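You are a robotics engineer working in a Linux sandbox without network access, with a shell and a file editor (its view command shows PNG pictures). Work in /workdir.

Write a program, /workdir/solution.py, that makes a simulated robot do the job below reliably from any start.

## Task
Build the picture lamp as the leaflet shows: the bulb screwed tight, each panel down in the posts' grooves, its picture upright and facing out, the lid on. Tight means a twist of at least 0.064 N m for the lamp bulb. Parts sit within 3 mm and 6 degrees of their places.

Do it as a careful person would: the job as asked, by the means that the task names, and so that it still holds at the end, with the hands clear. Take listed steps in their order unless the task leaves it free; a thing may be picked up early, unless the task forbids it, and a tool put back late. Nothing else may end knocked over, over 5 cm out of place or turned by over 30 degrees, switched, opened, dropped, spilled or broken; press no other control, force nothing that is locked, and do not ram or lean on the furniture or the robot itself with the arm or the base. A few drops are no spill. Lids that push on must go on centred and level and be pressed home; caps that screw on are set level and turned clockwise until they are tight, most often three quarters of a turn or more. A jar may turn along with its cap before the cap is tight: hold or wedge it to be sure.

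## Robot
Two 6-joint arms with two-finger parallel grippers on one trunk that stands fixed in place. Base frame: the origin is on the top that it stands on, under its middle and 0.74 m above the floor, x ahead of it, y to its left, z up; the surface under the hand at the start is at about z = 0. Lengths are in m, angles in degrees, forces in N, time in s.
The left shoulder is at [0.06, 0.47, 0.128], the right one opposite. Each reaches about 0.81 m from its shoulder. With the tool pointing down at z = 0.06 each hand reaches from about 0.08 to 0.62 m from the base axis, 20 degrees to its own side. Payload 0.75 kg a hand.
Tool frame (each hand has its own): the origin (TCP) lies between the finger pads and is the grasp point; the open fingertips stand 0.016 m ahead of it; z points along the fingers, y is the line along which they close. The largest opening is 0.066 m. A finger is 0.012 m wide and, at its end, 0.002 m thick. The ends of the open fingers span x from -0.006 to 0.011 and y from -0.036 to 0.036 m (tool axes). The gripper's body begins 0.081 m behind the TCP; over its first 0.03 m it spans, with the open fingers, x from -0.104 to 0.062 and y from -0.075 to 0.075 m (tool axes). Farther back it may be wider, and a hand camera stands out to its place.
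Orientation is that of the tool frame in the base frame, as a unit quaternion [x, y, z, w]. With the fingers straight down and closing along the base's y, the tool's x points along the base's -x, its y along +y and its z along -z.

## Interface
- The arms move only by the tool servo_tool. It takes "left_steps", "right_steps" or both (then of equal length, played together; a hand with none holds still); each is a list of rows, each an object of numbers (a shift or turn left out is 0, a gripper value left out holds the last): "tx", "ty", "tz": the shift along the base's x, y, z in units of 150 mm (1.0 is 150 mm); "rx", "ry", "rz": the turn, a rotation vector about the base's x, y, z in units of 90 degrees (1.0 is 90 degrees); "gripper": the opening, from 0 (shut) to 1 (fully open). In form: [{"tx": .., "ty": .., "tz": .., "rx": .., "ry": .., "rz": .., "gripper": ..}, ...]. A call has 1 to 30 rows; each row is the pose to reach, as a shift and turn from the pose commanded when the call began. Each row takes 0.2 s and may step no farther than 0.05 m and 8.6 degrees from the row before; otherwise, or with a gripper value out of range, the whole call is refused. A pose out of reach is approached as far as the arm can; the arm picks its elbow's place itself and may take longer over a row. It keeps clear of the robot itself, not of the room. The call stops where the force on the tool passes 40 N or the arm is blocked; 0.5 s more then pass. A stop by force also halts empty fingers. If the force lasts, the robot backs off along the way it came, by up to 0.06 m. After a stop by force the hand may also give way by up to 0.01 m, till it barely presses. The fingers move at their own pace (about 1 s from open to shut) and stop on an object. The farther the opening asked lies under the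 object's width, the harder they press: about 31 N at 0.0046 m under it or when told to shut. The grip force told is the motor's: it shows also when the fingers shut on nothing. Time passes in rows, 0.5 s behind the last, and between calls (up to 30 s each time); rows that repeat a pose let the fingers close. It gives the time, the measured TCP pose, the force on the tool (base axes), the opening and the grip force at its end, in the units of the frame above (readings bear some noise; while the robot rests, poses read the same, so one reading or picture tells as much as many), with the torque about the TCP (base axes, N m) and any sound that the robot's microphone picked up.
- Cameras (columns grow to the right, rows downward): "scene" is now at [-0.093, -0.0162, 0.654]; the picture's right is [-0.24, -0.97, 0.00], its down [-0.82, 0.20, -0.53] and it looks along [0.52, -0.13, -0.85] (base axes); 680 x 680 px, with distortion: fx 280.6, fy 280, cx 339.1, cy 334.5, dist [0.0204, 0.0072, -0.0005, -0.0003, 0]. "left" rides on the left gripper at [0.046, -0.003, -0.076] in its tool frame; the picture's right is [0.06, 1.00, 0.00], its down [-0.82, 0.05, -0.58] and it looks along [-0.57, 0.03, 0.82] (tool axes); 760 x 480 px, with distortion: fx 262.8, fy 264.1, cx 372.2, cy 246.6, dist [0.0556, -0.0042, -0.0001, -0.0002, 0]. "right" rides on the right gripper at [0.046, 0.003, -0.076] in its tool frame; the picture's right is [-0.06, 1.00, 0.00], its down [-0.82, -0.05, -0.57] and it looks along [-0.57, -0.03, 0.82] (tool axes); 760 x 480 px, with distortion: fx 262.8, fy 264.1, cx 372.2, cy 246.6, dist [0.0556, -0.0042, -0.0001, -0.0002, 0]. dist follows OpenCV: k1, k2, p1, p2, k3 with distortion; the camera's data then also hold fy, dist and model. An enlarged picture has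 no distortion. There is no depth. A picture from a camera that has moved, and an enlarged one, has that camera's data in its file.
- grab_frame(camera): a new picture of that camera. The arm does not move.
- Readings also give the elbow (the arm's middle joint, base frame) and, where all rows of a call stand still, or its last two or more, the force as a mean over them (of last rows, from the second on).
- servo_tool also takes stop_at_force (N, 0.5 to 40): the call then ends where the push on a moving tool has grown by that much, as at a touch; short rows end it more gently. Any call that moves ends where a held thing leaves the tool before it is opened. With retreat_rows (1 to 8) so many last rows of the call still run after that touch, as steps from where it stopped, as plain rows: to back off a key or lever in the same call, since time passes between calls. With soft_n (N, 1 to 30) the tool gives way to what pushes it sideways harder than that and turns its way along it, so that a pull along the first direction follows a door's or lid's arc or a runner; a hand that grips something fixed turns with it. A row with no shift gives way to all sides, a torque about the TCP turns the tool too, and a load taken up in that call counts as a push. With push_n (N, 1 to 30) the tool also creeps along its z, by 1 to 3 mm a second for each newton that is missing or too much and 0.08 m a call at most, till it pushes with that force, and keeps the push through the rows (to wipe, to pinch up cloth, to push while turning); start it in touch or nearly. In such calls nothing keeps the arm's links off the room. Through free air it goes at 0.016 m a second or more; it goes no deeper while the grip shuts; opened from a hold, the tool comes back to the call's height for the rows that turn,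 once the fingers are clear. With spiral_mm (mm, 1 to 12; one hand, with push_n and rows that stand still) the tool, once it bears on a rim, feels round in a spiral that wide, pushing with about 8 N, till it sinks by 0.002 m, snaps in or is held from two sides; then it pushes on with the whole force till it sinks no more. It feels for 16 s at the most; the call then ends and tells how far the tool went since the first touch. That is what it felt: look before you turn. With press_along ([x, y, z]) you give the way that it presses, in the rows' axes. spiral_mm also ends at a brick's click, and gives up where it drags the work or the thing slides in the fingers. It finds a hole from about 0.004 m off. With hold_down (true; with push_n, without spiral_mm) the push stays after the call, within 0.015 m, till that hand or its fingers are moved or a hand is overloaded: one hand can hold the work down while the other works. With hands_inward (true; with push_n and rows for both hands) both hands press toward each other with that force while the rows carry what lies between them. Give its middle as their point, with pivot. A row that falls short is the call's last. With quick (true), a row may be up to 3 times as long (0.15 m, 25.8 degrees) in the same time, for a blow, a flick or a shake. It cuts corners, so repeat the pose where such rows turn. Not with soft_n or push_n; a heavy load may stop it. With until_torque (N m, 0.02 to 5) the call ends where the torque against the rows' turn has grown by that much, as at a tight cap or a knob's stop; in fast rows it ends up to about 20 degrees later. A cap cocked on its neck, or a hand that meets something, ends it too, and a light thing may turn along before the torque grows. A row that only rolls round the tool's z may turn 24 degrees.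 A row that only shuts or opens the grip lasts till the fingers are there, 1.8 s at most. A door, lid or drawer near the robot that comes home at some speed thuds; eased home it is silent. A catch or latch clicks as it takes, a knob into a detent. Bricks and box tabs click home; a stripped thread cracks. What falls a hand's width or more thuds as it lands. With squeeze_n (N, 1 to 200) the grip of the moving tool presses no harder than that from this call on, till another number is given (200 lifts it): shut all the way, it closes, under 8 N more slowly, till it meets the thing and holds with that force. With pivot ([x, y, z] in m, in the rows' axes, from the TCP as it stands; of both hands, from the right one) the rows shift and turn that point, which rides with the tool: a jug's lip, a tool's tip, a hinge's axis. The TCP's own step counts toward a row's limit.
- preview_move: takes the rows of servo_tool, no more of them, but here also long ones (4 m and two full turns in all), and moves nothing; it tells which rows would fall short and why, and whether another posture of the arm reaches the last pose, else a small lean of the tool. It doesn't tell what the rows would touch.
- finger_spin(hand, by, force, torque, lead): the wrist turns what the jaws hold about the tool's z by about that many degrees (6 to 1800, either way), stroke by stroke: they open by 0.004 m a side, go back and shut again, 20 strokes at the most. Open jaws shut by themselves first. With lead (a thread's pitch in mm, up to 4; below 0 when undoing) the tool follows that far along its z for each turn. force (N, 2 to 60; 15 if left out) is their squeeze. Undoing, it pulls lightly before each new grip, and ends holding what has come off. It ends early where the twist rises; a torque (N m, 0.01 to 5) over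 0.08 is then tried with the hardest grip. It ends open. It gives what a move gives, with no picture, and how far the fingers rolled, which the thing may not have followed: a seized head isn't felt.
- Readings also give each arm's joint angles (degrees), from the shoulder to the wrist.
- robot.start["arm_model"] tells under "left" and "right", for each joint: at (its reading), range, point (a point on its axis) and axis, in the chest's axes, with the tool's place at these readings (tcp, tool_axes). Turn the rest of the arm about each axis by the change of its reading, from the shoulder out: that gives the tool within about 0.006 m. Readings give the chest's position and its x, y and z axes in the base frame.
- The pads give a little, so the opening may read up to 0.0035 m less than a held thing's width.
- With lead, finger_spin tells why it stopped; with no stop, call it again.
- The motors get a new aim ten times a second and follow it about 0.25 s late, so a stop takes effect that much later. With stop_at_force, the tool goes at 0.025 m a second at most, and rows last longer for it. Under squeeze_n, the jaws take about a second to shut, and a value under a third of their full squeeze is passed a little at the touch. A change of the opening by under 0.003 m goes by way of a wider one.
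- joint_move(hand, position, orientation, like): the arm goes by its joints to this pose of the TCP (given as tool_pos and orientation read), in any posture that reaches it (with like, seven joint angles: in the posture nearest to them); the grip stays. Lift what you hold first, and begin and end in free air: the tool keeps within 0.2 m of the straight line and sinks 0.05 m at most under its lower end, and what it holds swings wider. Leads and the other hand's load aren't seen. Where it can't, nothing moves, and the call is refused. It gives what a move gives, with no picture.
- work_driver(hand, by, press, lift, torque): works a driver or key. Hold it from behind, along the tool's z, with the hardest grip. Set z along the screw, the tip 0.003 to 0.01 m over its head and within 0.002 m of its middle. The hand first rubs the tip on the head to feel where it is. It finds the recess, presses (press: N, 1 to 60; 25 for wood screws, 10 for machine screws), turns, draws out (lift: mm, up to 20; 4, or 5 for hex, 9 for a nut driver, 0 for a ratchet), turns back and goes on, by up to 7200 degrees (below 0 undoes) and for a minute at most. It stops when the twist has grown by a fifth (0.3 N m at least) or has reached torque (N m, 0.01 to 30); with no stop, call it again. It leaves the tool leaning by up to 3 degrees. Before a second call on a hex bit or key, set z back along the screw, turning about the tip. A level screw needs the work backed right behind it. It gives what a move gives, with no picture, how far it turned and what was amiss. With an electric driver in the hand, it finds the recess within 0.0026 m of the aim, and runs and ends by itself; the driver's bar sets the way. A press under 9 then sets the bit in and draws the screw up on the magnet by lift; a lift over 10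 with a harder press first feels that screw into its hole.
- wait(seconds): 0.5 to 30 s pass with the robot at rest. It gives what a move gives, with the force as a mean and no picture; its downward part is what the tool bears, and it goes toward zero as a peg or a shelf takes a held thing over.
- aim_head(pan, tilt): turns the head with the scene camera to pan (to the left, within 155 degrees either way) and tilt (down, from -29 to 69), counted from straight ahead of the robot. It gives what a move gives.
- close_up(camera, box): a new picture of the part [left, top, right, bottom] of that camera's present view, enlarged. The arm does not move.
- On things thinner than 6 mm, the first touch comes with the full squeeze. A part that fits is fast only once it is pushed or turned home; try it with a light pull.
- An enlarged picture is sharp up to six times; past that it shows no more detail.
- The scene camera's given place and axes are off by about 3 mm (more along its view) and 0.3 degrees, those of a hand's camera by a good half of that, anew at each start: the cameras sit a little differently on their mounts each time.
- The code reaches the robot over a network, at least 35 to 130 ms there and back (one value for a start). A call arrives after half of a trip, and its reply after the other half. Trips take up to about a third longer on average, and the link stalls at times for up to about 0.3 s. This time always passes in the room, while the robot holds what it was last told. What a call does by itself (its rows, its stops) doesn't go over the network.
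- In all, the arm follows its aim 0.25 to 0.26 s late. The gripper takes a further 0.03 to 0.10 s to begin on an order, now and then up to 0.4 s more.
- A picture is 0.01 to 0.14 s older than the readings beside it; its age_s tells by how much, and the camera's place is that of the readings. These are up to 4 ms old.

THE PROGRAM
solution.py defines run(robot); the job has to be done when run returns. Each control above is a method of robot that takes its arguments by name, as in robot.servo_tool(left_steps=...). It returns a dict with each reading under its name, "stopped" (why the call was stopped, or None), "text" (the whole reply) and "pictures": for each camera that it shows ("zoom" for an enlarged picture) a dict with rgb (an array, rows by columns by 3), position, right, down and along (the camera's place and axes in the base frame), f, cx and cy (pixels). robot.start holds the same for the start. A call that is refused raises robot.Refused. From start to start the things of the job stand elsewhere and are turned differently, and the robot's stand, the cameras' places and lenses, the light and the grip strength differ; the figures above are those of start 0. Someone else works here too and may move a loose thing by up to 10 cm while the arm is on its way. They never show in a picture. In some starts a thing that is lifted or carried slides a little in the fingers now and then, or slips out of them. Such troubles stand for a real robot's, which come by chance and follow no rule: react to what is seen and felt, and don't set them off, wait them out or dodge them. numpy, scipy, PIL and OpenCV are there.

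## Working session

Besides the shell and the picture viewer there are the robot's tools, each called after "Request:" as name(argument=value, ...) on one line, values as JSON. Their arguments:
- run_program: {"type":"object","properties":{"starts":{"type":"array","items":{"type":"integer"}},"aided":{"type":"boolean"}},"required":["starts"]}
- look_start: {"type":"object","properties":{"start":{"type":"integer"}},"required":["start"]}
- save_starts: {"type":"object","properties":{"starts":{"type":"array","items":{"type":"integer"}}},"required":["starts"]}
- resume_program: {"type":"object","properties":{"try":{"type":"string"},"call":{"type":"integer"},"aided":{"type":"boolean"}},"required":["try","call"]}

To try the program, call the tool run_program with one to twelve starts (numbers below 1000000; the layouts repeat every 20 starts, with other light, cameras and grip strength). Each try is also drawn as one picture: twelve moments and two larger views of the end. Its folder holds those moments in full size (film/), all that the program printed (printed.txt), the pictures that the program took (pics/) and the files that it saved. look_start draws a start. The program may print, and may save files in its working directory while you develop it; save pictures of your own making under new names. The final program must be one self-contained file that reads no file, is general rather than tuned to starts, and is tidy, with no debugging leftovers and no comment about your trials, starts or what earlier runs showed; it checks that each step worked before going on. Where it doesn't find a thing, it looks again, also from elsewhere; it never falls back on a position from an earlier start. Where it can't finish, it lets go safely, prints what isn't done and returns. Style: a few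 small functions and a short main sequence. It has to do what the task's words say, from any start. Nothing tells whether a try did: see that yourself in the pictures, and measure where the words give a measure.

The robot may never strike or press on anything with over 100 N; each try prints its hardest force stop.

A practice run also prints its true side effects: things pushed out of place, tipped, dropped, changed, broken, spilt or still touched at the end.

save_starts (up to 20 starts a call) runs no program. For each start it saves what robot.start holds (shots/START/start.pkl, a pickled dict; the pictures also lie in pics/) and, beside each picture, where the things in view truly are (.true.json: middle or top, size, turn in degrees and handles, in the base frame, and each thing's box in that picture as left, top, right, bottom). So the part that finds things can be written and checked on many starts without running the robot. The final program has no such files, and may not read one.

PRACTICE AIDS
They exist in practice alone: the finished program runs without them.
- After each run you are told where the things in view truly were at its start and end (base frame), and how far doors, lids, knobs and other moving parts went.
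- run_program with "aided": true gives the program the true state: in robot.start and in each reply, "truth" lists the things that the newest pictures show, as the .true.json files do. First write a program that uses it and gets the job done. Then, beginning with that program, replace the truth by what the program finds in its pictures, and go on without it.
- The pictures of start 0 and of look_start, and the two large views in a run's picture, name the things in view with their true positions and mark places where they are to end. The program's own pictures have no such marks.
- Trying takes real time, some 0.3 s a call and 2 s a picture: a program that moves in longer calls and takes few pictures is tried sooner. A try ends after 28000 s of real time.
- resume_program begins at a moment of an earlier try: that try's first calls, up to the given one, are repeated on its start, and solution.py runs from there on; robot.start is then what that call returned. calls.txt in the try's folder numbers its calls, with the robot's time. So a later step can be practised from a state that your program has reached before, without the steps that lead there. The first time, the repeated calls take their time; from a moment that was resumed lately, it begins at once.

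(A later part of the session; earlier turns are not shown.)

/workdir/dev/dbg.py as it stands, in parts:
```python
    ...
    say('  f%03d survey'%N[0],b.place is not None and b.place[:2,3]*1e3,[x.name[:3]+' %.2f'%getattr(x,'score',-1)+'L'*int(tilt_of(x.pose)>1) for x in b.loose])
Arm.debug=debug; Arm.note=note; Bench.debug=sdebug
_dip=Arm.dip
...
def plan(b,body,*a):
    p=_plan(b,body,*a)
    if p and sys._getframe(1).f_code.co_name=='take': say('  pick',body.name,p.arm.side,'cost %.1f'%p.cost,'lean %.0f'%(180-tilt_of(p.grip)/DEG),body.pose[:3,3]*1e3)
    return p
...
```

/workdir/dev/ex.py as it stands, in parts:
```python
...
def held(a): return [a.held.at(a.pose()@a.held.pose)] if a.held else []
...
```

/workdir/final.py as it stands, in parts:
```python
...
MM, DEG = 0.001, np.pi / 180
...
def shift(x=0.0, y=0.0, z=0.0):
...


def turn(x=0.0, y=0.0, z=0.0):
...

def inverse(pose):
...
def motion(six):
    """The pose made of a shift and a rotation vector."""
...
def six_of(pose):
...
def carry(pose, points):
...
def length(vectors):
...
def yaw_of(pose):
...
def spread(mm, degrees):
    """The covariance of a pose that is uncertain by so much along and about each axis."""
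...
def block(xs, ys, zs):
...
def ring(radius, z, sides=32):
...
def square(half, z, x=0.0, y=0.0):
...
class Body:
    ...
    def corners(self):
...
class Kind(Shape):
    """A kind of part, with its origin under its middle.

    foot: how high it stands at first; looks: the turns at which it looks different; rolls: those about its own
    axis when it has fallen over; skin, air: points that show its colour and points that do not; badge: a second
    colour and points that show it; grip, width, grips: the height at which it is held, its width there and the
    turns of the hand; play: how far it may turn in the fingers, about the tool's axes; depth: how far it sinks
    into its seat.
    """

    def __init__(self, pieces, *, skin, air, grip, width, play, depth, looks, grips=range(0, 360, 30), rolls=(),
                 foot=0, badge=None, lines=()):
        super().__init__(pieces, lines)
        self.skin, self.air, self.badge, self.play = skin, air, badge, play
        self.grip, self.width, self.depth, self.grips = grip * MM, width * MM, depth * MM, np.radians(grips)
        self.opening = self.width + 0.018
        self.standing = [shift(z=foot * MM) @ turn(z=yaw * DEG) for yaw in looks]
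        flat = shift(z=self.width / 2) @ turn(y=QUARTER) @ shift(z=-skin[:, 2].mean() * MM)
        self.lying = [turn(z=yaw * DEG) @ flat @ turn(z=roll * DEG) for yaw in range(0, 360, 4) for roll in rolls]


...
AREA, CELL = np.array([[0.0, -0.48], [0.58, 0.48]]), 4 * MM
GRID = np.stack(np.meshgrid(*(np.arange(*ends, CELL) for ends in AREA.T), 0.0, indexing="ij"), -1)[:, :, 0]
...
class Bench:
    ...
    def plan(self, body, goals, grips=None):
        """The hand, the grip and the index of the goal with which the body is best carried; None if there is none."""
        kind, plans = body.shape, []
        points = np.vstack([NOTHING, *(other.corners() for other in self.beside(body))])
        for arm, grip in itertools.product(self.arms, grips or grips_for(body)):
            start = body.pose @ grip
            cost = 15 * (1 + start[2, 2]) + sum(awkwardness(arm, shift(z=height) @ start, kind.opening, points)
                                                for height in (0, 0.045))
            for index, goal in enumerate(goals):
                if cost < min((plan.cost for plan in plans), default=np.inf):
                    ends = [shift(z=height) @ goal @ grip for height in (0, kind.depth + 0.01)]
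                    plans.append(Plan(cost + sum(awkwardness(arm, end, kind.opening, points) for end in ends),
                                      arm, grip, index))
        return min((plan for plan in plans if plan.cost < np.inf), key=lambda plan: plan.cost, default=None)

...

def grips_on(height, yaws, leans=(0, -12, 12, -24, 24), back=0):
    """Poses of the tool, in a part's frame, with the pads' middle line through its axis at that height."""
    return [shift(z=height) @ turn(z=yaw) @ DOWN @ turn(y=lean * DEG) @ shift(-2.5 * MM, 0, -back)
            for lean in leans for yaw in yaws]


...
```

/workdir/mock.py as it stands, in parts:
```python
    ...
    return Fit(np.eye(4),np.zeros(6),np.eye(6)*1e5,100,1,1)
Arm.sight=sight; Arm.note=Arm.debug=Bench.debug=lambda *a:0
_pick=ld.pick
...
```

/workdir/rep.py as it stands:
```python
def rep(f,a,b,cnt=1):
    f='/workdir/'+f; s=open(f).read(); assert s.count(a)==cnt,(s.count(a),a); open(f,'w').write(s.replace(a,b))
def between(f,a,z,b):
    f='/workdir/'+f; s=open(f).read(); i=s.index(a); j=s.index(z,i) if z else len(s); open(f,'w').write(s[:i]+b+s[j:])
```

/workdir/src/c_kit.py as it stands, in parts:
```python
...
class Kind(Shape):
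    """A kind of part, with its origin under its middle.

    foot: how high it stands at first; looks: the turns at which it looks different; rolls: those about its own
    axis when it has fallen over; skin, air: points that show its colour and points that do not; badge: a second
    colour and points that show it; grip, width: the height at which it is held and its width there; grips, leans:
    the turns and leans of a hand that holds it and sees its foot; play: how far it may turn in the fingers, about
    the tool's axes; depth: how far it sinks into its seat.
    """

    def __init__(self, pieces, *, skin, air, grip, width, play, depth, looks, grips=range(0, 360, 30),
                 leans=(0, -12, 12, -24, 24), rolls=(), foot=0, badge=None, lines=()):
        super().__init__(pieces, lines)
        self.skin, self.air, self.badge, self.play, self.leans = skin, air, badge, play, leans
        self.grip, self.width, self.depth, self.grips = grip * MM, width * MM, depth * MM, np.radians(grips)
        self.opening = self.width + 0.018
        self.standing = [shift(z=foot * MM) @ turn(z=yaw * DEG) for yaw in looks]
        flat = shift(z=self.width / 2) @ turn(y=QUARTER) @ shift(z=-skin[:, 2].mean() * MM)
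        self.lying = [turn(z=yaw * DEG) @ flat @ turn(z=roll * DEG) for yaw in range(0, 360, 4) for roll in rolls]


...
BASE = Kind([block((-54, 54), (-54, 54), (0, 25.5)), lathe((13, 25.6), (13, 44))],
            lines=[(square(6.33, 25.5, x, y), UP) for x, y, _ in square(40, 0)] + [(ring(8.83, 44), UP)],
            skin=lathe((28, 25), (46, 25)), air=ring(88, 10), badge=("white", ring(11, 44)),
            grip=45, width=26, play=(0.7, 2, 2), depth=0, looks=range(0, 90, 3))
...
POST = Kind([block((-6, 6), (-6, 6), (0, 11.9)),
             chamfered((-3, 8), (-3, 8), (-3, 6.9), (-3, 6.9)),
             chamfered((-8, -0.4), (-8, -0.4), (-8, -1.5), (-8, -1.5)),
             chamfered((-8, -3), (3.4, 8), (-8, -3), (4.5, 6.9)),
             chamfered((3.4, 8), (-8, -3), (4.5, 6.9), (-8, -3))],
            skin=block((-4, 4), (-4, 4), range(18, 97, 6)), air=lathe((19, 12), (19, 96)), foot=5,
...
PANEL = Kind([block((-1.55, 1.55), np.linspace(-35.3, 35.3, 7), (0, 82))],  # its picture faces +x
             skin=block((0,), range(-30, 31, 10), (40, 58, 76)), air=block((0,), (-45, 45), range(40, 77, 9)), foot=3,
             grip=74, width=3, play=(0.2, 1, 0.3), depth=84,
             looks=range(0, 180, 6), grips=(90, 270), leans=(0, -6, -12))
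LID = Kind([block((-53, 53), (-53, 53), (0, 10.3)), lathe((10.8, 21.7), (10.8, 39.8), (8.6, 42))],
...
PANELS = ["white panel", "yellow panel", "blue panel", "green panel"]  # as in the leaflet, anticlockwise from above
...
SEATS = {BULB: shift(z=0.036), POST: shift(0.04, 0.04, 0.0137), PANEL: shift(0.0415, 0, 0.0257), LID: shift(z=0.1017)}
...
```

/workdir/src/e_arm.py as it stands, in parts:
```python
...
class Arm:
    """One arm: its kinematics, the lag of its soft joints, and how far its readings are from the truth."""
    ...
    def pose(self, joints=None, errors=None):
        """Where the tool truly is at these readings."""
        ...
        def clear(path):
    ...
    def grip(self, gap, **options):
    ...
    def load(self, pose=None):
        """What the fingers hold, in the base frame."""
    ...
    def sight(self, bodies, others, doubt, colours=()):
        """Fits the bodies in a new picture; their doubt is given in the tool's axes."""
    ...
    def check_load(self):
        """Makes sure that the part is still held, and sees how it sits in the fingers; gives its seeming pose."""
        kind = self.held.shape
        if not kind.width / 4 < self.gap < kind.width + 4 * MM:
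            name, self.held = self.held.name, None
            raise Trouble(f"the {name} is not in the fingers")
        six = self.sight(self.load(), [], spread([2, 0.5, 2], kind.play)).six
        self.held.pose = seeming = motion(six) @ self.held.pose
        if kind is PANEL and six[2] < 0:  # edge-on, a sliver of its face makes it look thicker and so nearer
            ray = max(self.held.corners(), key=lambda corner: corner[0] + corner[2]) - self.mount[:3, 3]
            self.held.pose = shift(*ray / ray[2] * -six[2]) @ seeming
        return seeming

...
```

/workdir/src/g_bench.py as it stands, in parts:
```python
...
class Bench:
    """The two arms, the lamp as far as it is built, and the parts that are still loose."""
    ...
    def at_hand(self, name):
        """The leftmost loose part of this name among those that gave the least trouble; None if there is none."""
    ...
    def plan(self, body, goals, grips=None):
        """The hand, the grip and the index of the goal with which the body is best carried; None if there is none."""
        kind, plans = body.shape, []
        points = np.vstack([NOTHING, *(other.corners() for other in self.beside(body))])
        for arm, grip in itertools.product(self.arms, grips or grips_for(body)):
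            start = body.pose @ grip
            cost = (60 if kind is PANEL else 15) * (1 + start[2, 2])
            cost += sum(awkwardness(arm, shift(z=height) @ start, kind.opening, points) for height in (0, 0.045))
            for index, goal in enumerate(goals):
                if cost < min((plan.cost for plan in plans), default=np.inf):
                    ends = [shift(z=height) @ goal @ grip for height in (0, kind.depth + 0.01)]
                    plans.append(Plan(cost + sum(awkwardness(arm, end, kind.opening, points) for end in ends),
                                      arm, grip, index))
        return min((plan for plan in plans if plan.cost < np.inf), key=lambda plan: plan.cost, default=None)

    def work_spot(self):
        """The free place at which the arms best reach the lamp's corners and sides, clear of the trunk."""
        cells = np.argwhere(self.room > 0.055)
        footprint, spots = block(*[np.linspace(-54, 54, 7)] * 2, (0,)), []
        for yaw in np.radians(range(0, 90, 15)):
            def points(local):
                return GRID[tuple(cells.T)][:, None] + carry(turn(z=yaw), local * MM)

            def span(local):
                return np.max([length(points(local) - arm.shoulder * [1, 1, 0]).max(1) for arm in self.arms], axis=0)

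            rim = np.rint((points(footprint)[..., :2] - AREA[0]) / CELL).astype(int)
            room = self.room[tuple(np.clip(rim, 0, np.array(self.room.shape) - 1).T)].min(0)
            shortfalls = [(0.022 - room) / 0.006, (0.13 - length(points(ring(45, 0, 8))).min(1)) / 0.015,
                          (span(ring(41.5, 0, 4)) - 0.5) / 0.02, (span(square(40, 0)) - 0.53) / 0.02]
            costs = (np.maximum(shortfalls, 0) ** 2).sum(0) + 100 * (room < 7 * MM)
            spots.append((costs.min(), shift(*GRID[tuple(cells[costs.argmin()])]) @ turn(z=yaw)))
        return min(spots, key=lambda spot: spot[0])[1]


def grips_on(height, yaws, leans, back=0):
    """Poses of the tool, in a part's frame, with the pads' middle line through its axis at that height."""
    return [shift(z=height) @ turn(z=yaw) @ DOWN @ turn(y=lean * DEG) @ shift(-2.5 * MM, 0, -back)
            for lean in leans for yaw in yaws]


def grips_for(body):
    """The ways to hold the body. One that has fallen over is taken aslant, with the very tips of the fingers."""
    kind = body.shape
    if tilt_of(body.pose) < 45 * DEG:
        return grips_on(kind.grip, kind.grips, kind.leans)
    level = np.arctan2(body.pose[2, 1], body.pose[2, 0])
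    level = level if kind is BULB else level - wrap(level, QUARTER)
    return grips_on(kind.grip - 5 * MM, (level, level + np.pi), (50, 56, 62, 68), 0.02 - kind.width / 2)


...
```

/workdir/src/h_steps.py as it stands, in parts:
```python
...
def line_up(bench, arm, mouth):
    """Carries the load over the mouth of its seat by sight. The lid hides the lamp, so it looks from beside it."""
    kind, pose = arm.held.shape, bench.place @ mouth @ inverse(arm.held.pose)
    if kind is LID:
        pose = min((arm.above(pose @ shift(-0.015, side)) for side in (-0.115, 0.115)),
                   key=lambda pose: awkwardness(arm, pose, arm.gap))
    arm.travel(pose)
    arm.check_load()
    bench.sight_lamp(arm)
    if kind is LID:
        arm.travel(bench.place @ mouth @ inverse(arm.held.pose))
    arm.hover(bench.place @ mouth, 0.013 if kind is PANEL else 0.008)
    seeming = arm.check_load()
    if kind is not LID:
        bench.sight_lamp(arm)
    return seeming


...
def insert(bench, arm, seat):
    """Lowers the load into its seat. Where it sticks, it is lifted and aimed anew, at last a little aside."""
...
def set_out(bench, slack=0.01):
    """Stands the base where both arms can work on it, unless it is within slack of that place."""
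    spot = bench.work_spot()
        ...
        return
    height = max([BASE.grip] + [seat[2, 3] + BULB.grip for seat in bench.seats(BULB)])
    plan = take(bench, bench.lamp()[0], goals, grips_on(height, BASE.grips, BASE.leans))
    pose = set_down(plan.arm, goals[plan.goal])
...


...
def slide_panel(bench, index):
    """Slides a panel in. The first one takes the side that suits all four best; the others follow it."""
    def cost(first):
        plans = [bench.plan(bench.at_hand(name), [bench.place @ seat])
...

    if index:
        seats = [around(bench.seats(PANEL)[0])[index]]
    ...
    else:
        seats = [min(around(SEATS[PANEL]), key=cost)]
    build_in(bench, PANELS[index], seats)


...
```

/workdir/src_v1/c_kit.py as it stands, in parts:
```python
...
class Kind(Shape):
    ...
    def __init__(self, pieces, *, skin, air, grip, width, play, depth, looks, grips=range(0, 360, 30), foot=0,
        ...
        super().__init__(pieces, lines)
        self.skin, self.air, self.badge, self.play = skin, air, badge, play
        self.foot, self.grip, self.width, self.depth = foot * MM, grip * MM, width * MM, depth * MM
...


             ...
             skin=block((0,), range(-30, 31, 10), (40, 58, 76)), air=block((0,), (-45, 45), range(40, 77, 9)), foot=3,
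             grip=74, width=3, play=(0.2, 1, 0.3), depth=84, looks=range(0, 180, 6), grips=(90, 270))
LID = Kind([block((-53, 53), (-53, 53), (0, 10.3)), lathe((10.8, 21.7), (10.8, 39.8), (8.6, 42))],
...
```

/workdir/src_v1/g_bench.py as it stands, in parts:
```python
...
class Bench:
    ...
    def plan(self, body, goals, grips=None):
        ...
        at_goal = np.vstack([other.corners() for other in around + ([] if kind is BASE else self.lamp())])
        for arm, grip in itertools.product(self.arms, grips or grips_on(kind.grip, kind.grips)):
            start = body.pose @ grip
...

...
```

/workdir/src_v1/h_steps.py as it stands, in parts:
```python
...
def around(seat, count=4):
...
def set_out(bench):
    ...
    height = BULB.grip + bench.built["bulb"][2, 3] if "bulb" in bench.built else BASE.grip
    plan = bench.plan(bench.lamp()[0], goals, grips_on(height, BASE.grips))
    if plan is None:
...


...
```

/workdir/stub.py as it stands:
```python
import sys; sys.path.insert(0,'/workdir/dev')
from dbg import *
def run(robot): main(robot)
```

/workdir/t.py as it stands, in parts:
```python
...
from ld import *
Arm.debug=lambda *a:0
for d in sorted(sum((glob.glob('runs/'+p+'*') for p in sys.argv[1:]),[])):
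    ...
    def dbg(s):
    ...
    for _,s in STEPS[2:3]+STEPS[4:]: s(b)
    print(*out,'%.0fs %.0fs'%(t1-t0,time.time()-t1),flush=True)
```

```bash
cd /workdir && cat > t5.py <<'E'
import sys,re; sys.path.insert(0,'dev')
from ld import *
R=[]
for d in sorted(glob.glob('runs/025*')+glob.glob('runs/027*')):
    lean=None
    for l in open(d+'/dev.txt'):
        if 'pick' in l: lean=int(l.split('lean')[1].split()[0]) if 'panel' in l else None; F=[]
        if 'check_load' in l and lean is not None:
            F.append(pickle.load(open(d+'/'+l.split()[1]+'.pkl','rb')))
            if len(F)==2:
                a=inverse(F[0]['tool'])@F[0]['bodies'][0][1]; b=inverse(F[1]['tool'])@F[1]['move']@F[1]['bodies'][0][1]; s=six_of(b@inverse(a))*U
                if lean: print(d,l.split()[1],'lean',round(np.arcsin(a[0,2])/DEG),s)
                else: R.append(s)
R=np.array(R); print(len(R),R.mean(0),R.std(0),np.sort(R[:,4]).round(1))
E
python t5.py
```

```text
runs/025_start25 f080 lean 12 [ 0.01 -0.02  0.69 -0.06  0.49  0.2 ]
runs/027_start45 f080 lean 12 [ 0.69 -0.26 -1.26 -0.01  0.53  0.  ]
runs/027_start51 f088 lean 12 [ 0.04  0.5  -2.75  0.09 -0.67  0.08]
runs/027_start56 f081 lean 12 [-0.33  0.98  3.59  0.23  0.15  0.01]
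runs/027_start58 f081 lean -12 [-0.35 -0.03  0.51  0.17 -0.6   0.03]
69 [-0.05  0.38 -0.87  0.05  0.19  0.05] [1.01 0.26 2.95 0.14 0.5  0.13] [-0.9 -0.6 -0.6 -0.5 -0.5 -0.4 -0.3 -0.3 -0.3 -0.3 -0.3 -0.3 -0.2 -0.2 -0.2 -0.2 -0.2 -0.1 -0.1 -0.1 -0.1 -0.1 -0.1 -0.1 -0.1 -0.  -0.   0.   0.   0.   0.1  0.1  0.1  0.1  0.1  0.2  0.2  0.2  0.2
  0.2  0.2  0.3  0.3  0.4  0.4  0.4  0.4  0.4  0.4  0.4  0.5  0.5  0.5  0.5  0.6  0.6  0.7  0.7  0.7  0.8  0.8  0.9  0.9  1.   1.   1.1  1.2  1.4  1.6]
```

```bash
cd /workdir && cat > e.py <<'E'
from rep import *
rep('src/c_kit.py','''    colour and points that show it; grip, width: the height at which it is held and its width there; grips, leans:
    the turns and leans of a hand that holds it and sees its foot; play: how far it may turn in the fingers, about
    the tool's axes; depth: how far it sinks into its seat.''','''    colour and points that show it; grip, width, grips: the height at which it is held, its width there and the
    turns of the hand; play: how far it may turn in the fingers, about the tool's axes; depth: how far it sinks
    into its seat.''')
rep('src/c_kit.py','''grips=range(0, 360, 30),
                 leans=(0, -12, 12, -24, 24), rolls=(), foot=0,''','''grips=range(0, 360, 30), rolls=(),
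                 foot=0,''')
rep('src/c_kit.py','self.badge, self.play, self.leans = skin, air, badge, play, leans','self.badge, self.play = skin, air, badge, play')
rep('src/c_kit.py','''depth=84,
             looks=range(0, 180, 6), grips=(90, 270), leans=(0, -6, -12))''','''depth=84, looks=range(0, 180, 6), grips=(90, 270))''')
rep('src/g_bench.py','leans, back=0','leans=(0, -12, 12, -24, 24), back=0')
rep('src/g_bench.py','grips_on(kind.grip, kind.grips, kind.leans)','grips_on(kind.grip, kind.grips)')
rep('src/h_steps.py','grips_on(height, BASE.grips, BASE.leans)','grips_on(height, BASE.grips)')
rep('src/g_bench.py','''            cost = (60 if kind is PANEL else 15) * (1 + start[2, 2])
''','''            cost = 15 * (1 + start[2, 2])
            if kind is PANEL:  # where it leans toward the hand's camera, its top hides its foot
                cost += max(30 * grip[2, 0], -5 * grip[2, 0])
''')
between('src/e_arm.py','        six = self.sight(self.load()','        return seeming','''        rays = self.held.corners() - self.mount[:3, 3]
        ray = max(rays, key=lambda ray: ray[0] / ray[2])  # to the corner that shows farthest out
        foot_shows = kind is not PANEL or ray[2] > rays[:, 2].mean()
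        six = self.sight(self.load(), [], spread([2, 0.5, 2], np.multiply(kind.play, [1, foot_shows, 1]))).six
        self.held.pose = seeming = motion(six) @ self.held.pose
        if kind is PANEL and six[2] < 0:  # edge-on, a sliver of its face makes it look thicker and so nearer
            self.held.pose = shift(*ray / ray[2] * -six[2]) @ seeming
''')
E
python e.py; export OMP_NUM_THREADS=1; sed -i 's|180-tilt_of(p.grip)/DEG|np.arcsin(p.grip[2,0])/DEG+1e-6|' t.py dev/dbg.py; python t.py 025 > /tmp/a.txt & python t.py 027 > /tmp/b.txt; wait; cat /tmp/a.txt /tmp/b.txt | sed 's/ [a-z][a-z]:[lr]0\.[0-9]\/0//g; s/ [0-9]*s [0-9]*s$//' | grep :
```

```text
25 10 [156.   0.] 15 base r0.0/0 bu:r5.6/24 po:r1.1/12 bl:l2.6/0
27 10 [160.   0.] 15 base r0.0/0 po:r0.9/12 bl:l2.0/0
32 10 [128.   4.] 15 base r0.0/0 po:r2.6/24 po:r0.3/12 wh:r8.6/-24 bl:r2.2/0
38 10 [156. -28.] 0 base r0.3/12 bl:l1.7/0 gr:l6.9/-24
40 10 [156.   0.] 15 base l0.0/0 po:r1.3/12 ye:l2.6/0 li:r0.3/12
46 10 [156.   0.] 0 base l0.0/0 bu:r0.5/12 po:l0.7/12 bl:l1.7/0
50 10 [172.   0.] 45 base l0.0/0 bu:r1.7/12
59 10 [160.   8.] 30 base r0.0/0 po:r1.3/12
63 10 [156. -12.] 60 base l0.0/0 po:r1.5/12
45 10 [160.   0.] 15 base r0.0/0 bu:r5.6/24 po:r0.8/12 bl:l1.8/0
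56 10 [164.   0.] 75 base l0.0/0 bu:r0.6/12 ye:l1.2/0 li:r0.3/12
57 10 [168.   0.] 45 base r0.0/0 po:r0.4/12
58 10 [156. -28.] 0 base r0.3/12 wh:l2.4/0 ye:l5.8/-24 gr:l1.3/0
```

```bash
cd /workdir && python mont.py v/a.png 2 0.5 v/sv32.jpg v/sv58.jpg v/sv45.jpg v/sv63.jpg
```

```text
(no output)
```

View /workdir/v/a.png

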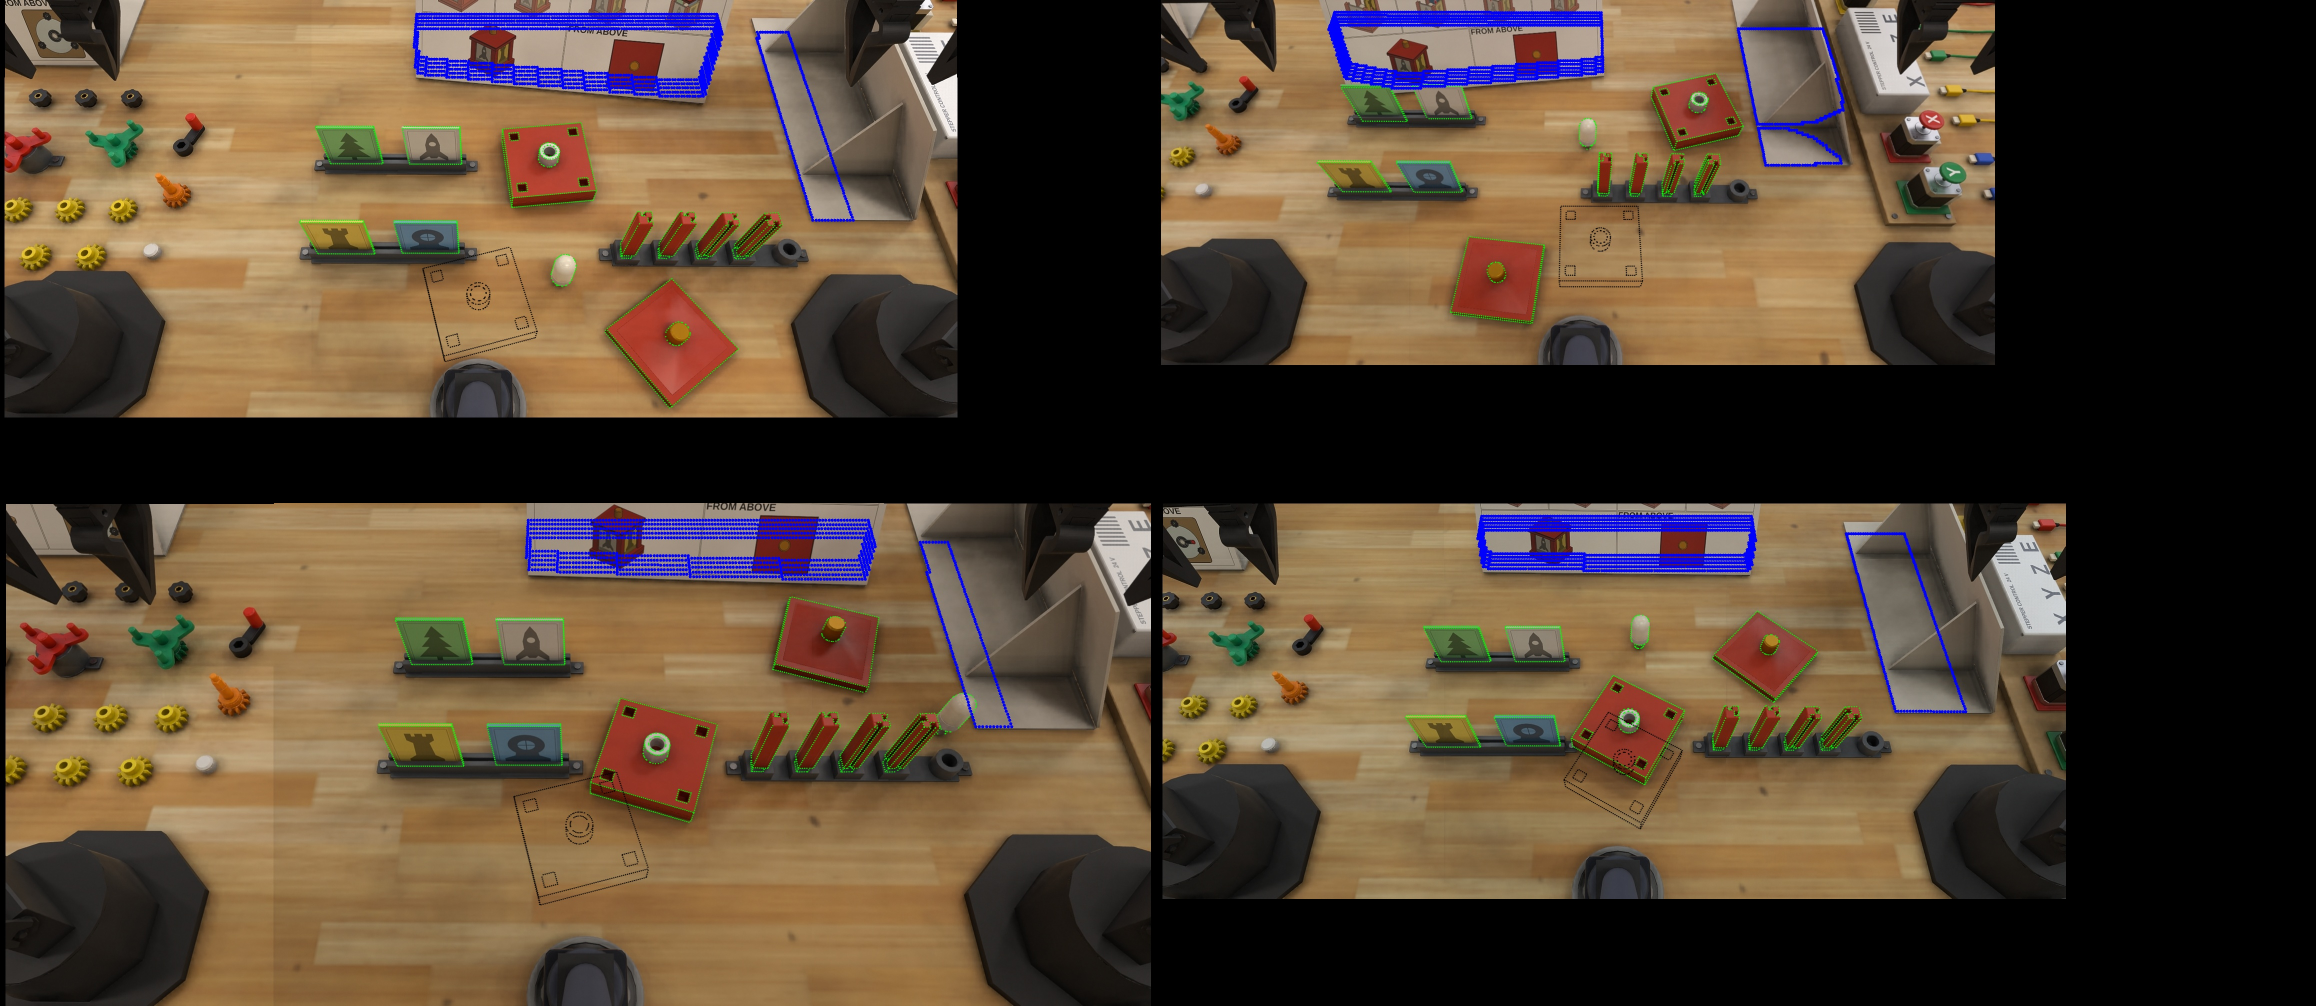

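```bash
cd /workdir && cat > e.py <<'E'
from rep import *
between('src/g_bench.py','    def work_spot','def grips_on','''    def panels_cost(self, place, first):
        """What it costs to bring the loose panels to a lamp at this place, from the first seat on."""
        plans = [self.plan(self.at_hand(name), [place @ seat])
                 for name, seat in zip(PANELS, around(first)) if self.at_hand(name)]
        return sum(plan.cost if plan else 1000 for plan in plans)

    def spots(self, yaw):
        """The two best places for a lamp that is turned so, and how cramped each is."""
        places = GRID[self.room > 0.055]

        def points(local):
            return places[:, None] + carry(turn(z=yaw), local * MM)

        def span(local):
            return np.max([length(points(local) - arm.shoulder * [1, 1, 0]).max(1) for arm in self.arms], axis=0)

        cells = np.rint((points(block(*[np.linspace(-54, 54, 7)] * 2, (0,)))[..., :2] - AREA[0]) / CELL).astype(int)
        room = self.room[tuple(np.clip(cells, 0, np.array(self.room.shape) - 1).T)].min(0)
        cramp = (np.maximum(0.022 - room, 0) / 0.006) ** 2 + 100 * (room < 7 * MM)
        strains = [(0.13 - length(points(ring(45, 0, 8))).min(1)) / 0.015,
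                   (span(ring(41.5, 0, 4)) - 0.5) / 0.02, (span(square(40, 0)) - 0.53) / 0.02]
        costs = cramp + (np.maximum(strains, 0) ** 2).sum(0) / 2
        for _ in range(min(2, len(places))):
            best = costs.argmin()
            yield costs[best], shift(*places[best]) @ turn(z=yaw)
            costs[length(places - places[best]) < 0.03] += 1000

    def work_spot(self):
        """The free place at which the arms best reach the lamp's corners and sides, clear of the trunk."""
        spots = sorted((spot for yaw in range(0, 90, 15) for spot in self.spots(yaw * DEG)), key=lambda spot: spot[0])
        least, best = np.inf, self.place
        for cost, place in spots:
            if cost < least:
                cost += min(self.panels_cost(place, first) for first in around(SEATS[PANEL]))
                self.log(place, cost)  #DEV
                if cost < least:
                    least, best = cost, place
        return best


''')
rep('src/g_bench.py','and how cramped each is','by the room there and the arms\' reach, with their costs')
rep('src/g_bench.py','The two best places for a lamp that is turned so,','The two best places for a lamp turned so,')
between('src/h_steps.py','    def cost(first):','    if index:','')
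rep('src/h_steps.py','key=cost)]','key=lambda first: bench.panels_cost(bench.place, first))]')
rep('dev/dbg.py','Arm.debug=debug;','Bench.log=lambda *a:0; Arm.debug=debug;')
rep('mock.py','Arm.note=Arm.debug=','Bench.log=Arm.note=Arm.debug=')
rep('t.py','Arm.debug=lambda *a:0','Arm.debug=lambda *a:0; LG=[]; Bench.log=lambda b,p,c:LG.append("%d,%d,%d:%.1f"%(*p[:2,3]*1e3,round(yaw_of(p)/DEG),c))')
rep('t.py',"    print(*out,'%.0fs %.0fs'%(t1-t0,time.time()-t1),flush=True)","    print(*out,'%.0fs'%(time.time()-t1),*LG[:6],flush=True); LG.clear()")
E
python e.py; export OMP_NUM_THREADS=1; python t.py 025 > /tmp/a.txt & python t.py 027 > /tmp/b.txt; wait; cat /tmp/a.txt /tmp/b.txt | sed 's/ [a-z][a-z]:[lr]0\.[0-9]\/0//g'
```

```text
25 10 [156.  -4.] 30 base r0.0/0 bu:r5.6/24 po:r1.6/24 1s 156,0,15:3.7 156,0,0:3.1 156,-3,30:1.7
27 10 [156.   0.] 30 base r0.0/0 po:r1.8/24 1s 160,0,15:3.1 156,0,30:1.6 156,0,0:3.3
32 10 [128.   4.] 15 base r0.0/0 po:r2.6/24 po:r0.3/12 wh:r8.6/-24 bl:r2.2/0 2s 128,4,15:17.7 124,0,0:1011.6 124,32,0:20.3 264,-35,30:17.8 120,36,15:34.7 268,-31,45:19.6
38 10 [156. -32.] 75 base r0.3/12 bl:l1.2/0 gr:l3.9/-12 3s 156,-31,0:12.9 156,-31,75:11.2 144,-31,15:1007.5 140,-35,60:16.2 136,-43,45:18.3 128,-43,75:1018.8
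40 10 [152.   0.] 30 base l0.0/0 po:r2.2/24 li:r0.3/12 1s 156,0,15:3.8 152,0,30:1.9 152,0,0:4.2
41 10 [172.   0.] 45 base r0.0/0 1s 172,0,45:0.6
46 10 [156.   0.] 0 base l0.0/0 bu:r0.5/12 po:l0.7/12 bl:l1.7/0 2s 156,0,0:3.1 144,4,75:6.8 140,0,15:10.5
50 10 [172.   0.] 45 base l0.0/0 bu:r1.7/12 1s 172,0,45:0.6
59 10 [160.  12.] 30 base r0.0/0 po:r1.2/12 1s 160,12,30:1.8
63 10 [156. -12.] 60 base l0.0/0 po:r1.5/12 2s 156,-11,60:2.6 160,-11,75:3.9
42 10 [172.   0.] 45 base l0.0/0 1s 172,0,45:0.6
44 10 [172.   0.] 45 base l0.0/0 1s 172,0,45:0.6
45 10 [156.   4.] 30 base r0.0/0 bu:r5.6/24 po:r1.8/24 1s 160,0,15:2.9 156,4,30:1.4 156,0,0:3.0
48 10 [208.  12.] 30 base l0.3/0 po:r0.3/12 1s 208,12,30:3.5
49 10 [172.   0.] 45 base r0.0/0 1s 172,0,45:0.6
51 10 [172.   0.] 45 base l0.0/0 1s 172,0,45:0.6
53 10 [172.   0.] 45 base l0.0/0 1s 172,0,45:0.6
54 10 [172.   0.] 45 base r0.0/0 1s 172,0,45:0.6
55 10 [172.  20.] 75 base r0.0/0 1s 172,20,75:2.9 168,20,0:3.0
56 10 [156.  -4.] 60 base l0.0/0 bu:r0.6/12 po:r1.9/24 li:r0.3/12 1s 164,0,75:2.1 156,-3,60:1.3
57 10 [168.   0.] 45 base r0.0/0 po:r0.4/12 1s 168,0,45:0.6
58 10 [156. -32.] 75 base r0.3/12 ye:l1.2/0 bl:l2.8/-12 gr:l1.9/0 2s 156,-31,0:13.4 156,-31,75:11.7 148,-23,15:14.9 140,-35,60:16.7 148,-35,30:16.5 140,-35,45:17.8
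```

```bash
cd /workdir && cat > e.py <<'E'
from rep import *
between('src/g_bench.py','    def panels_cost','    def spots','''    def cost(self, bodies, goals):
        """What it costs to bring each of the bodies to its goal."""
        plans = [self.plan(body, [goal]) for body, goal in zip(bodies, goals) if body]
        return sum(plan.cost if plan else 1000 for plan in plans)

    def panels_cost(self, place, first):
        return self.cost(map(self.at_hand, PANELS), [place @ seat for seat in around(first)])

    def posts_cost(self, place):
        posts = sorted((body for body in self.loose if body.shape is POST), key=lambda body: body.pose[1, 3])
        return self.cost(posts, sorted((place @ seat for seat in around(SEATS[POST])), key=lambda goal: goal[1, 3]))

''')
rep('src/g_bench.py','cost += min(self.panels_cost','cost += self.posts_cost(place) + min(self.panels_cost')
rep('src/g_bench.py','cost = 15 * (1','cost = 35 * (1')
rep('src/g_bench.py','max(30 * grip[2, 0], -5 * grip[2, 0])','max(25 * grip[2, 0], -2 * grip[2, 0])')
E
python e.py; export OMP_NUM_THREADS=1; python t.py 025 > /tmp/a.txt & python t.py 027 > /tmp/b.txt; wait; cat /tmp/a.txt /tmp/b.txt | sed 's/ [a-z][a-z]:[lr]0\.[0-9]\/0//g' | grep -v '^.. 10 .172.   0'
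```

```text
25 10 [156.  -4.] 30 base r0.0/0 bu:r7.4/24 po:r2.8/12 3s 156,0,15:5.3 156,0,0:5.0 156,-3,30:4.5 152,-15,45:6.5 140,0,75:10.5 140,-15,60:10.3
27 10 [160.   0.] 15 base r0.0/0 po:r1.0/0 bl:l2.0/0 3s 160,0,15:4.1 156,0,30:4.1 156,0,0:5.0 152,-11,45:6.0 140,-7,60:9.5 140,0,75:10.7
32 10 [264. -36.] 30 base r0.0/0 ye:l1.6/-12 gr:l1.7/-12 3s 128,4,15:23.2 124,0,0:1019.6 124,32,0:26.3 264,-35,30:17.5 120,36,15:42.3 268,-31,45:19.4
38 10 [156. -32.] 75 base r0.5/0 ye:l1.2/0 bl:l2.5/-12 gr:l2.0/0 4s 156,-31,0:14.0 156,-31,75:11.8 144,-31,15:1010.4 140,-35,60:17.8 136,-43,45:20.9 128,-43,75:1023.7
40 10 [152.   0.] 30 base l0.0/0 po:r3.2/12 4s 156,0,15:5.8 152,0,30:5.3 152,0,0:7.8 148,-11,45:7.4 136,0,75:18.1 136,-11,60:16.1
46 10 [156.   0.] 0 base l0.0/0 bu:r0.9/12 bl:l1.7/0 3s 156,0,0:5.0 144,4,75:8.8 140,0,15:13.0 140,12,30:10.0 140,-15,60:10.9 144,-27,0:16.2
59 10 [164.  16.] 45 base r0.0/0 po:r0.9/12 2s 160,12,30:3.4 164,16,45:3.3 152,4,60:5.9 164,20,15:4.0
63 10 [156. -12.] 60 base l0.0/0 po:r1.9/12 3s 156,-11,60:4.5 160,-11,75:4.7 156,-11,45:5.3 160,-19,0:5.8 180,-19,15:4.5 212,-11,15:4.6
45 10 [156.   4.] 30 base r0.0/0 bu:r7.3/24 po:r2.2/12 3s 160,0,15:3.9 156,4,30:3.7 156,0,0:4.6 144,0,75:8.8 156,-11,45:5.3 148,-19,60:7.9
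48 10 [208.  12.] 30 base l0.3/0 2s 208,12,30:4.2 208,12,45:4.5 200,16,60:5.0
55 10 [168.  20.] 0 base r0.0/0 1s 172,20,75:3.5 168,20,0:3.2
56 10 [164.   0.] 75 base l0.0/0 bu:r1.0/12 wh:l1.2/0 2s 164,0,75:2.9 156,-3,60:3.7 156,0,0:4.3 160,12,45:3.5 144,0,15:9.7 148,16,30:6.7
57 10 [168.   0.] 45 base r0.0/0 2s 168,0,45:1.3 168,4,30:2.3 168,-3,60:2.3 164,0,15:2.9
58 10 [156. -32.] 75 base r0.5/0 ye:l1.2/0 bl:l2.5/-12 gr:l1.9/0 3s 156,-31,0:14.5 156,-31,75:12.3 148,-23,15:17.7 140,-35,60:18.3 148,-35,30:19.2 140,-35,45:21.0
```

```bash
cd /workdir && cat > e.py <<'E'
from rep import *
rep('src/g_bench.py','leans=(0, -12, 12, -24, 24)','leans=(0, -12, 12, -22, 22, -32, 32)')
E
python e.py; export OMP_NUM_THREADS=1; python t.py 025_start25 027_start45 027_start58 | sed 's/ [a-z][a-z]:[lr]0\.[0-9]\/0//g'; python mock.py 027_start45 025_start32; cp stub.py solution.py
```

```text
25 10 [156.  -4.] 30 base r0.0/0 bu:r7.3/22 po:r2.8/12 4s 156,0,15:5.3 156,0,0:5.0 156,-3,30:4.5 152,-15,45:6.5 140,0,75:10.5 140,-15,60:10.3
45 10 [156.   4.] 30 base r0.0/0 bu:r7.3/22 po:r2.2/12 4s 160,0,15:3.9 156,4,30:3.7 156,0,0:4.6 144,0,75:8.8 156,-11,45:5.3 148,-19,60:7.9
58 10 [156. -32.] 75 base r0.5/0 ye:l1.2/0 bl:l2.5/-12 gr:l1.9/0 6s 156,-31,0:14.2 156,-31,75:12.3 148,-23,15:17.3 140,-35,60:18.3 148,-35,30:18.8 140,-35,45:20.8
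32 calls 292 rows 2056 clear 0.037 post 4 20s
45 calls 289 rows 2114 clear 0.0 setting the bulb in 21s
```

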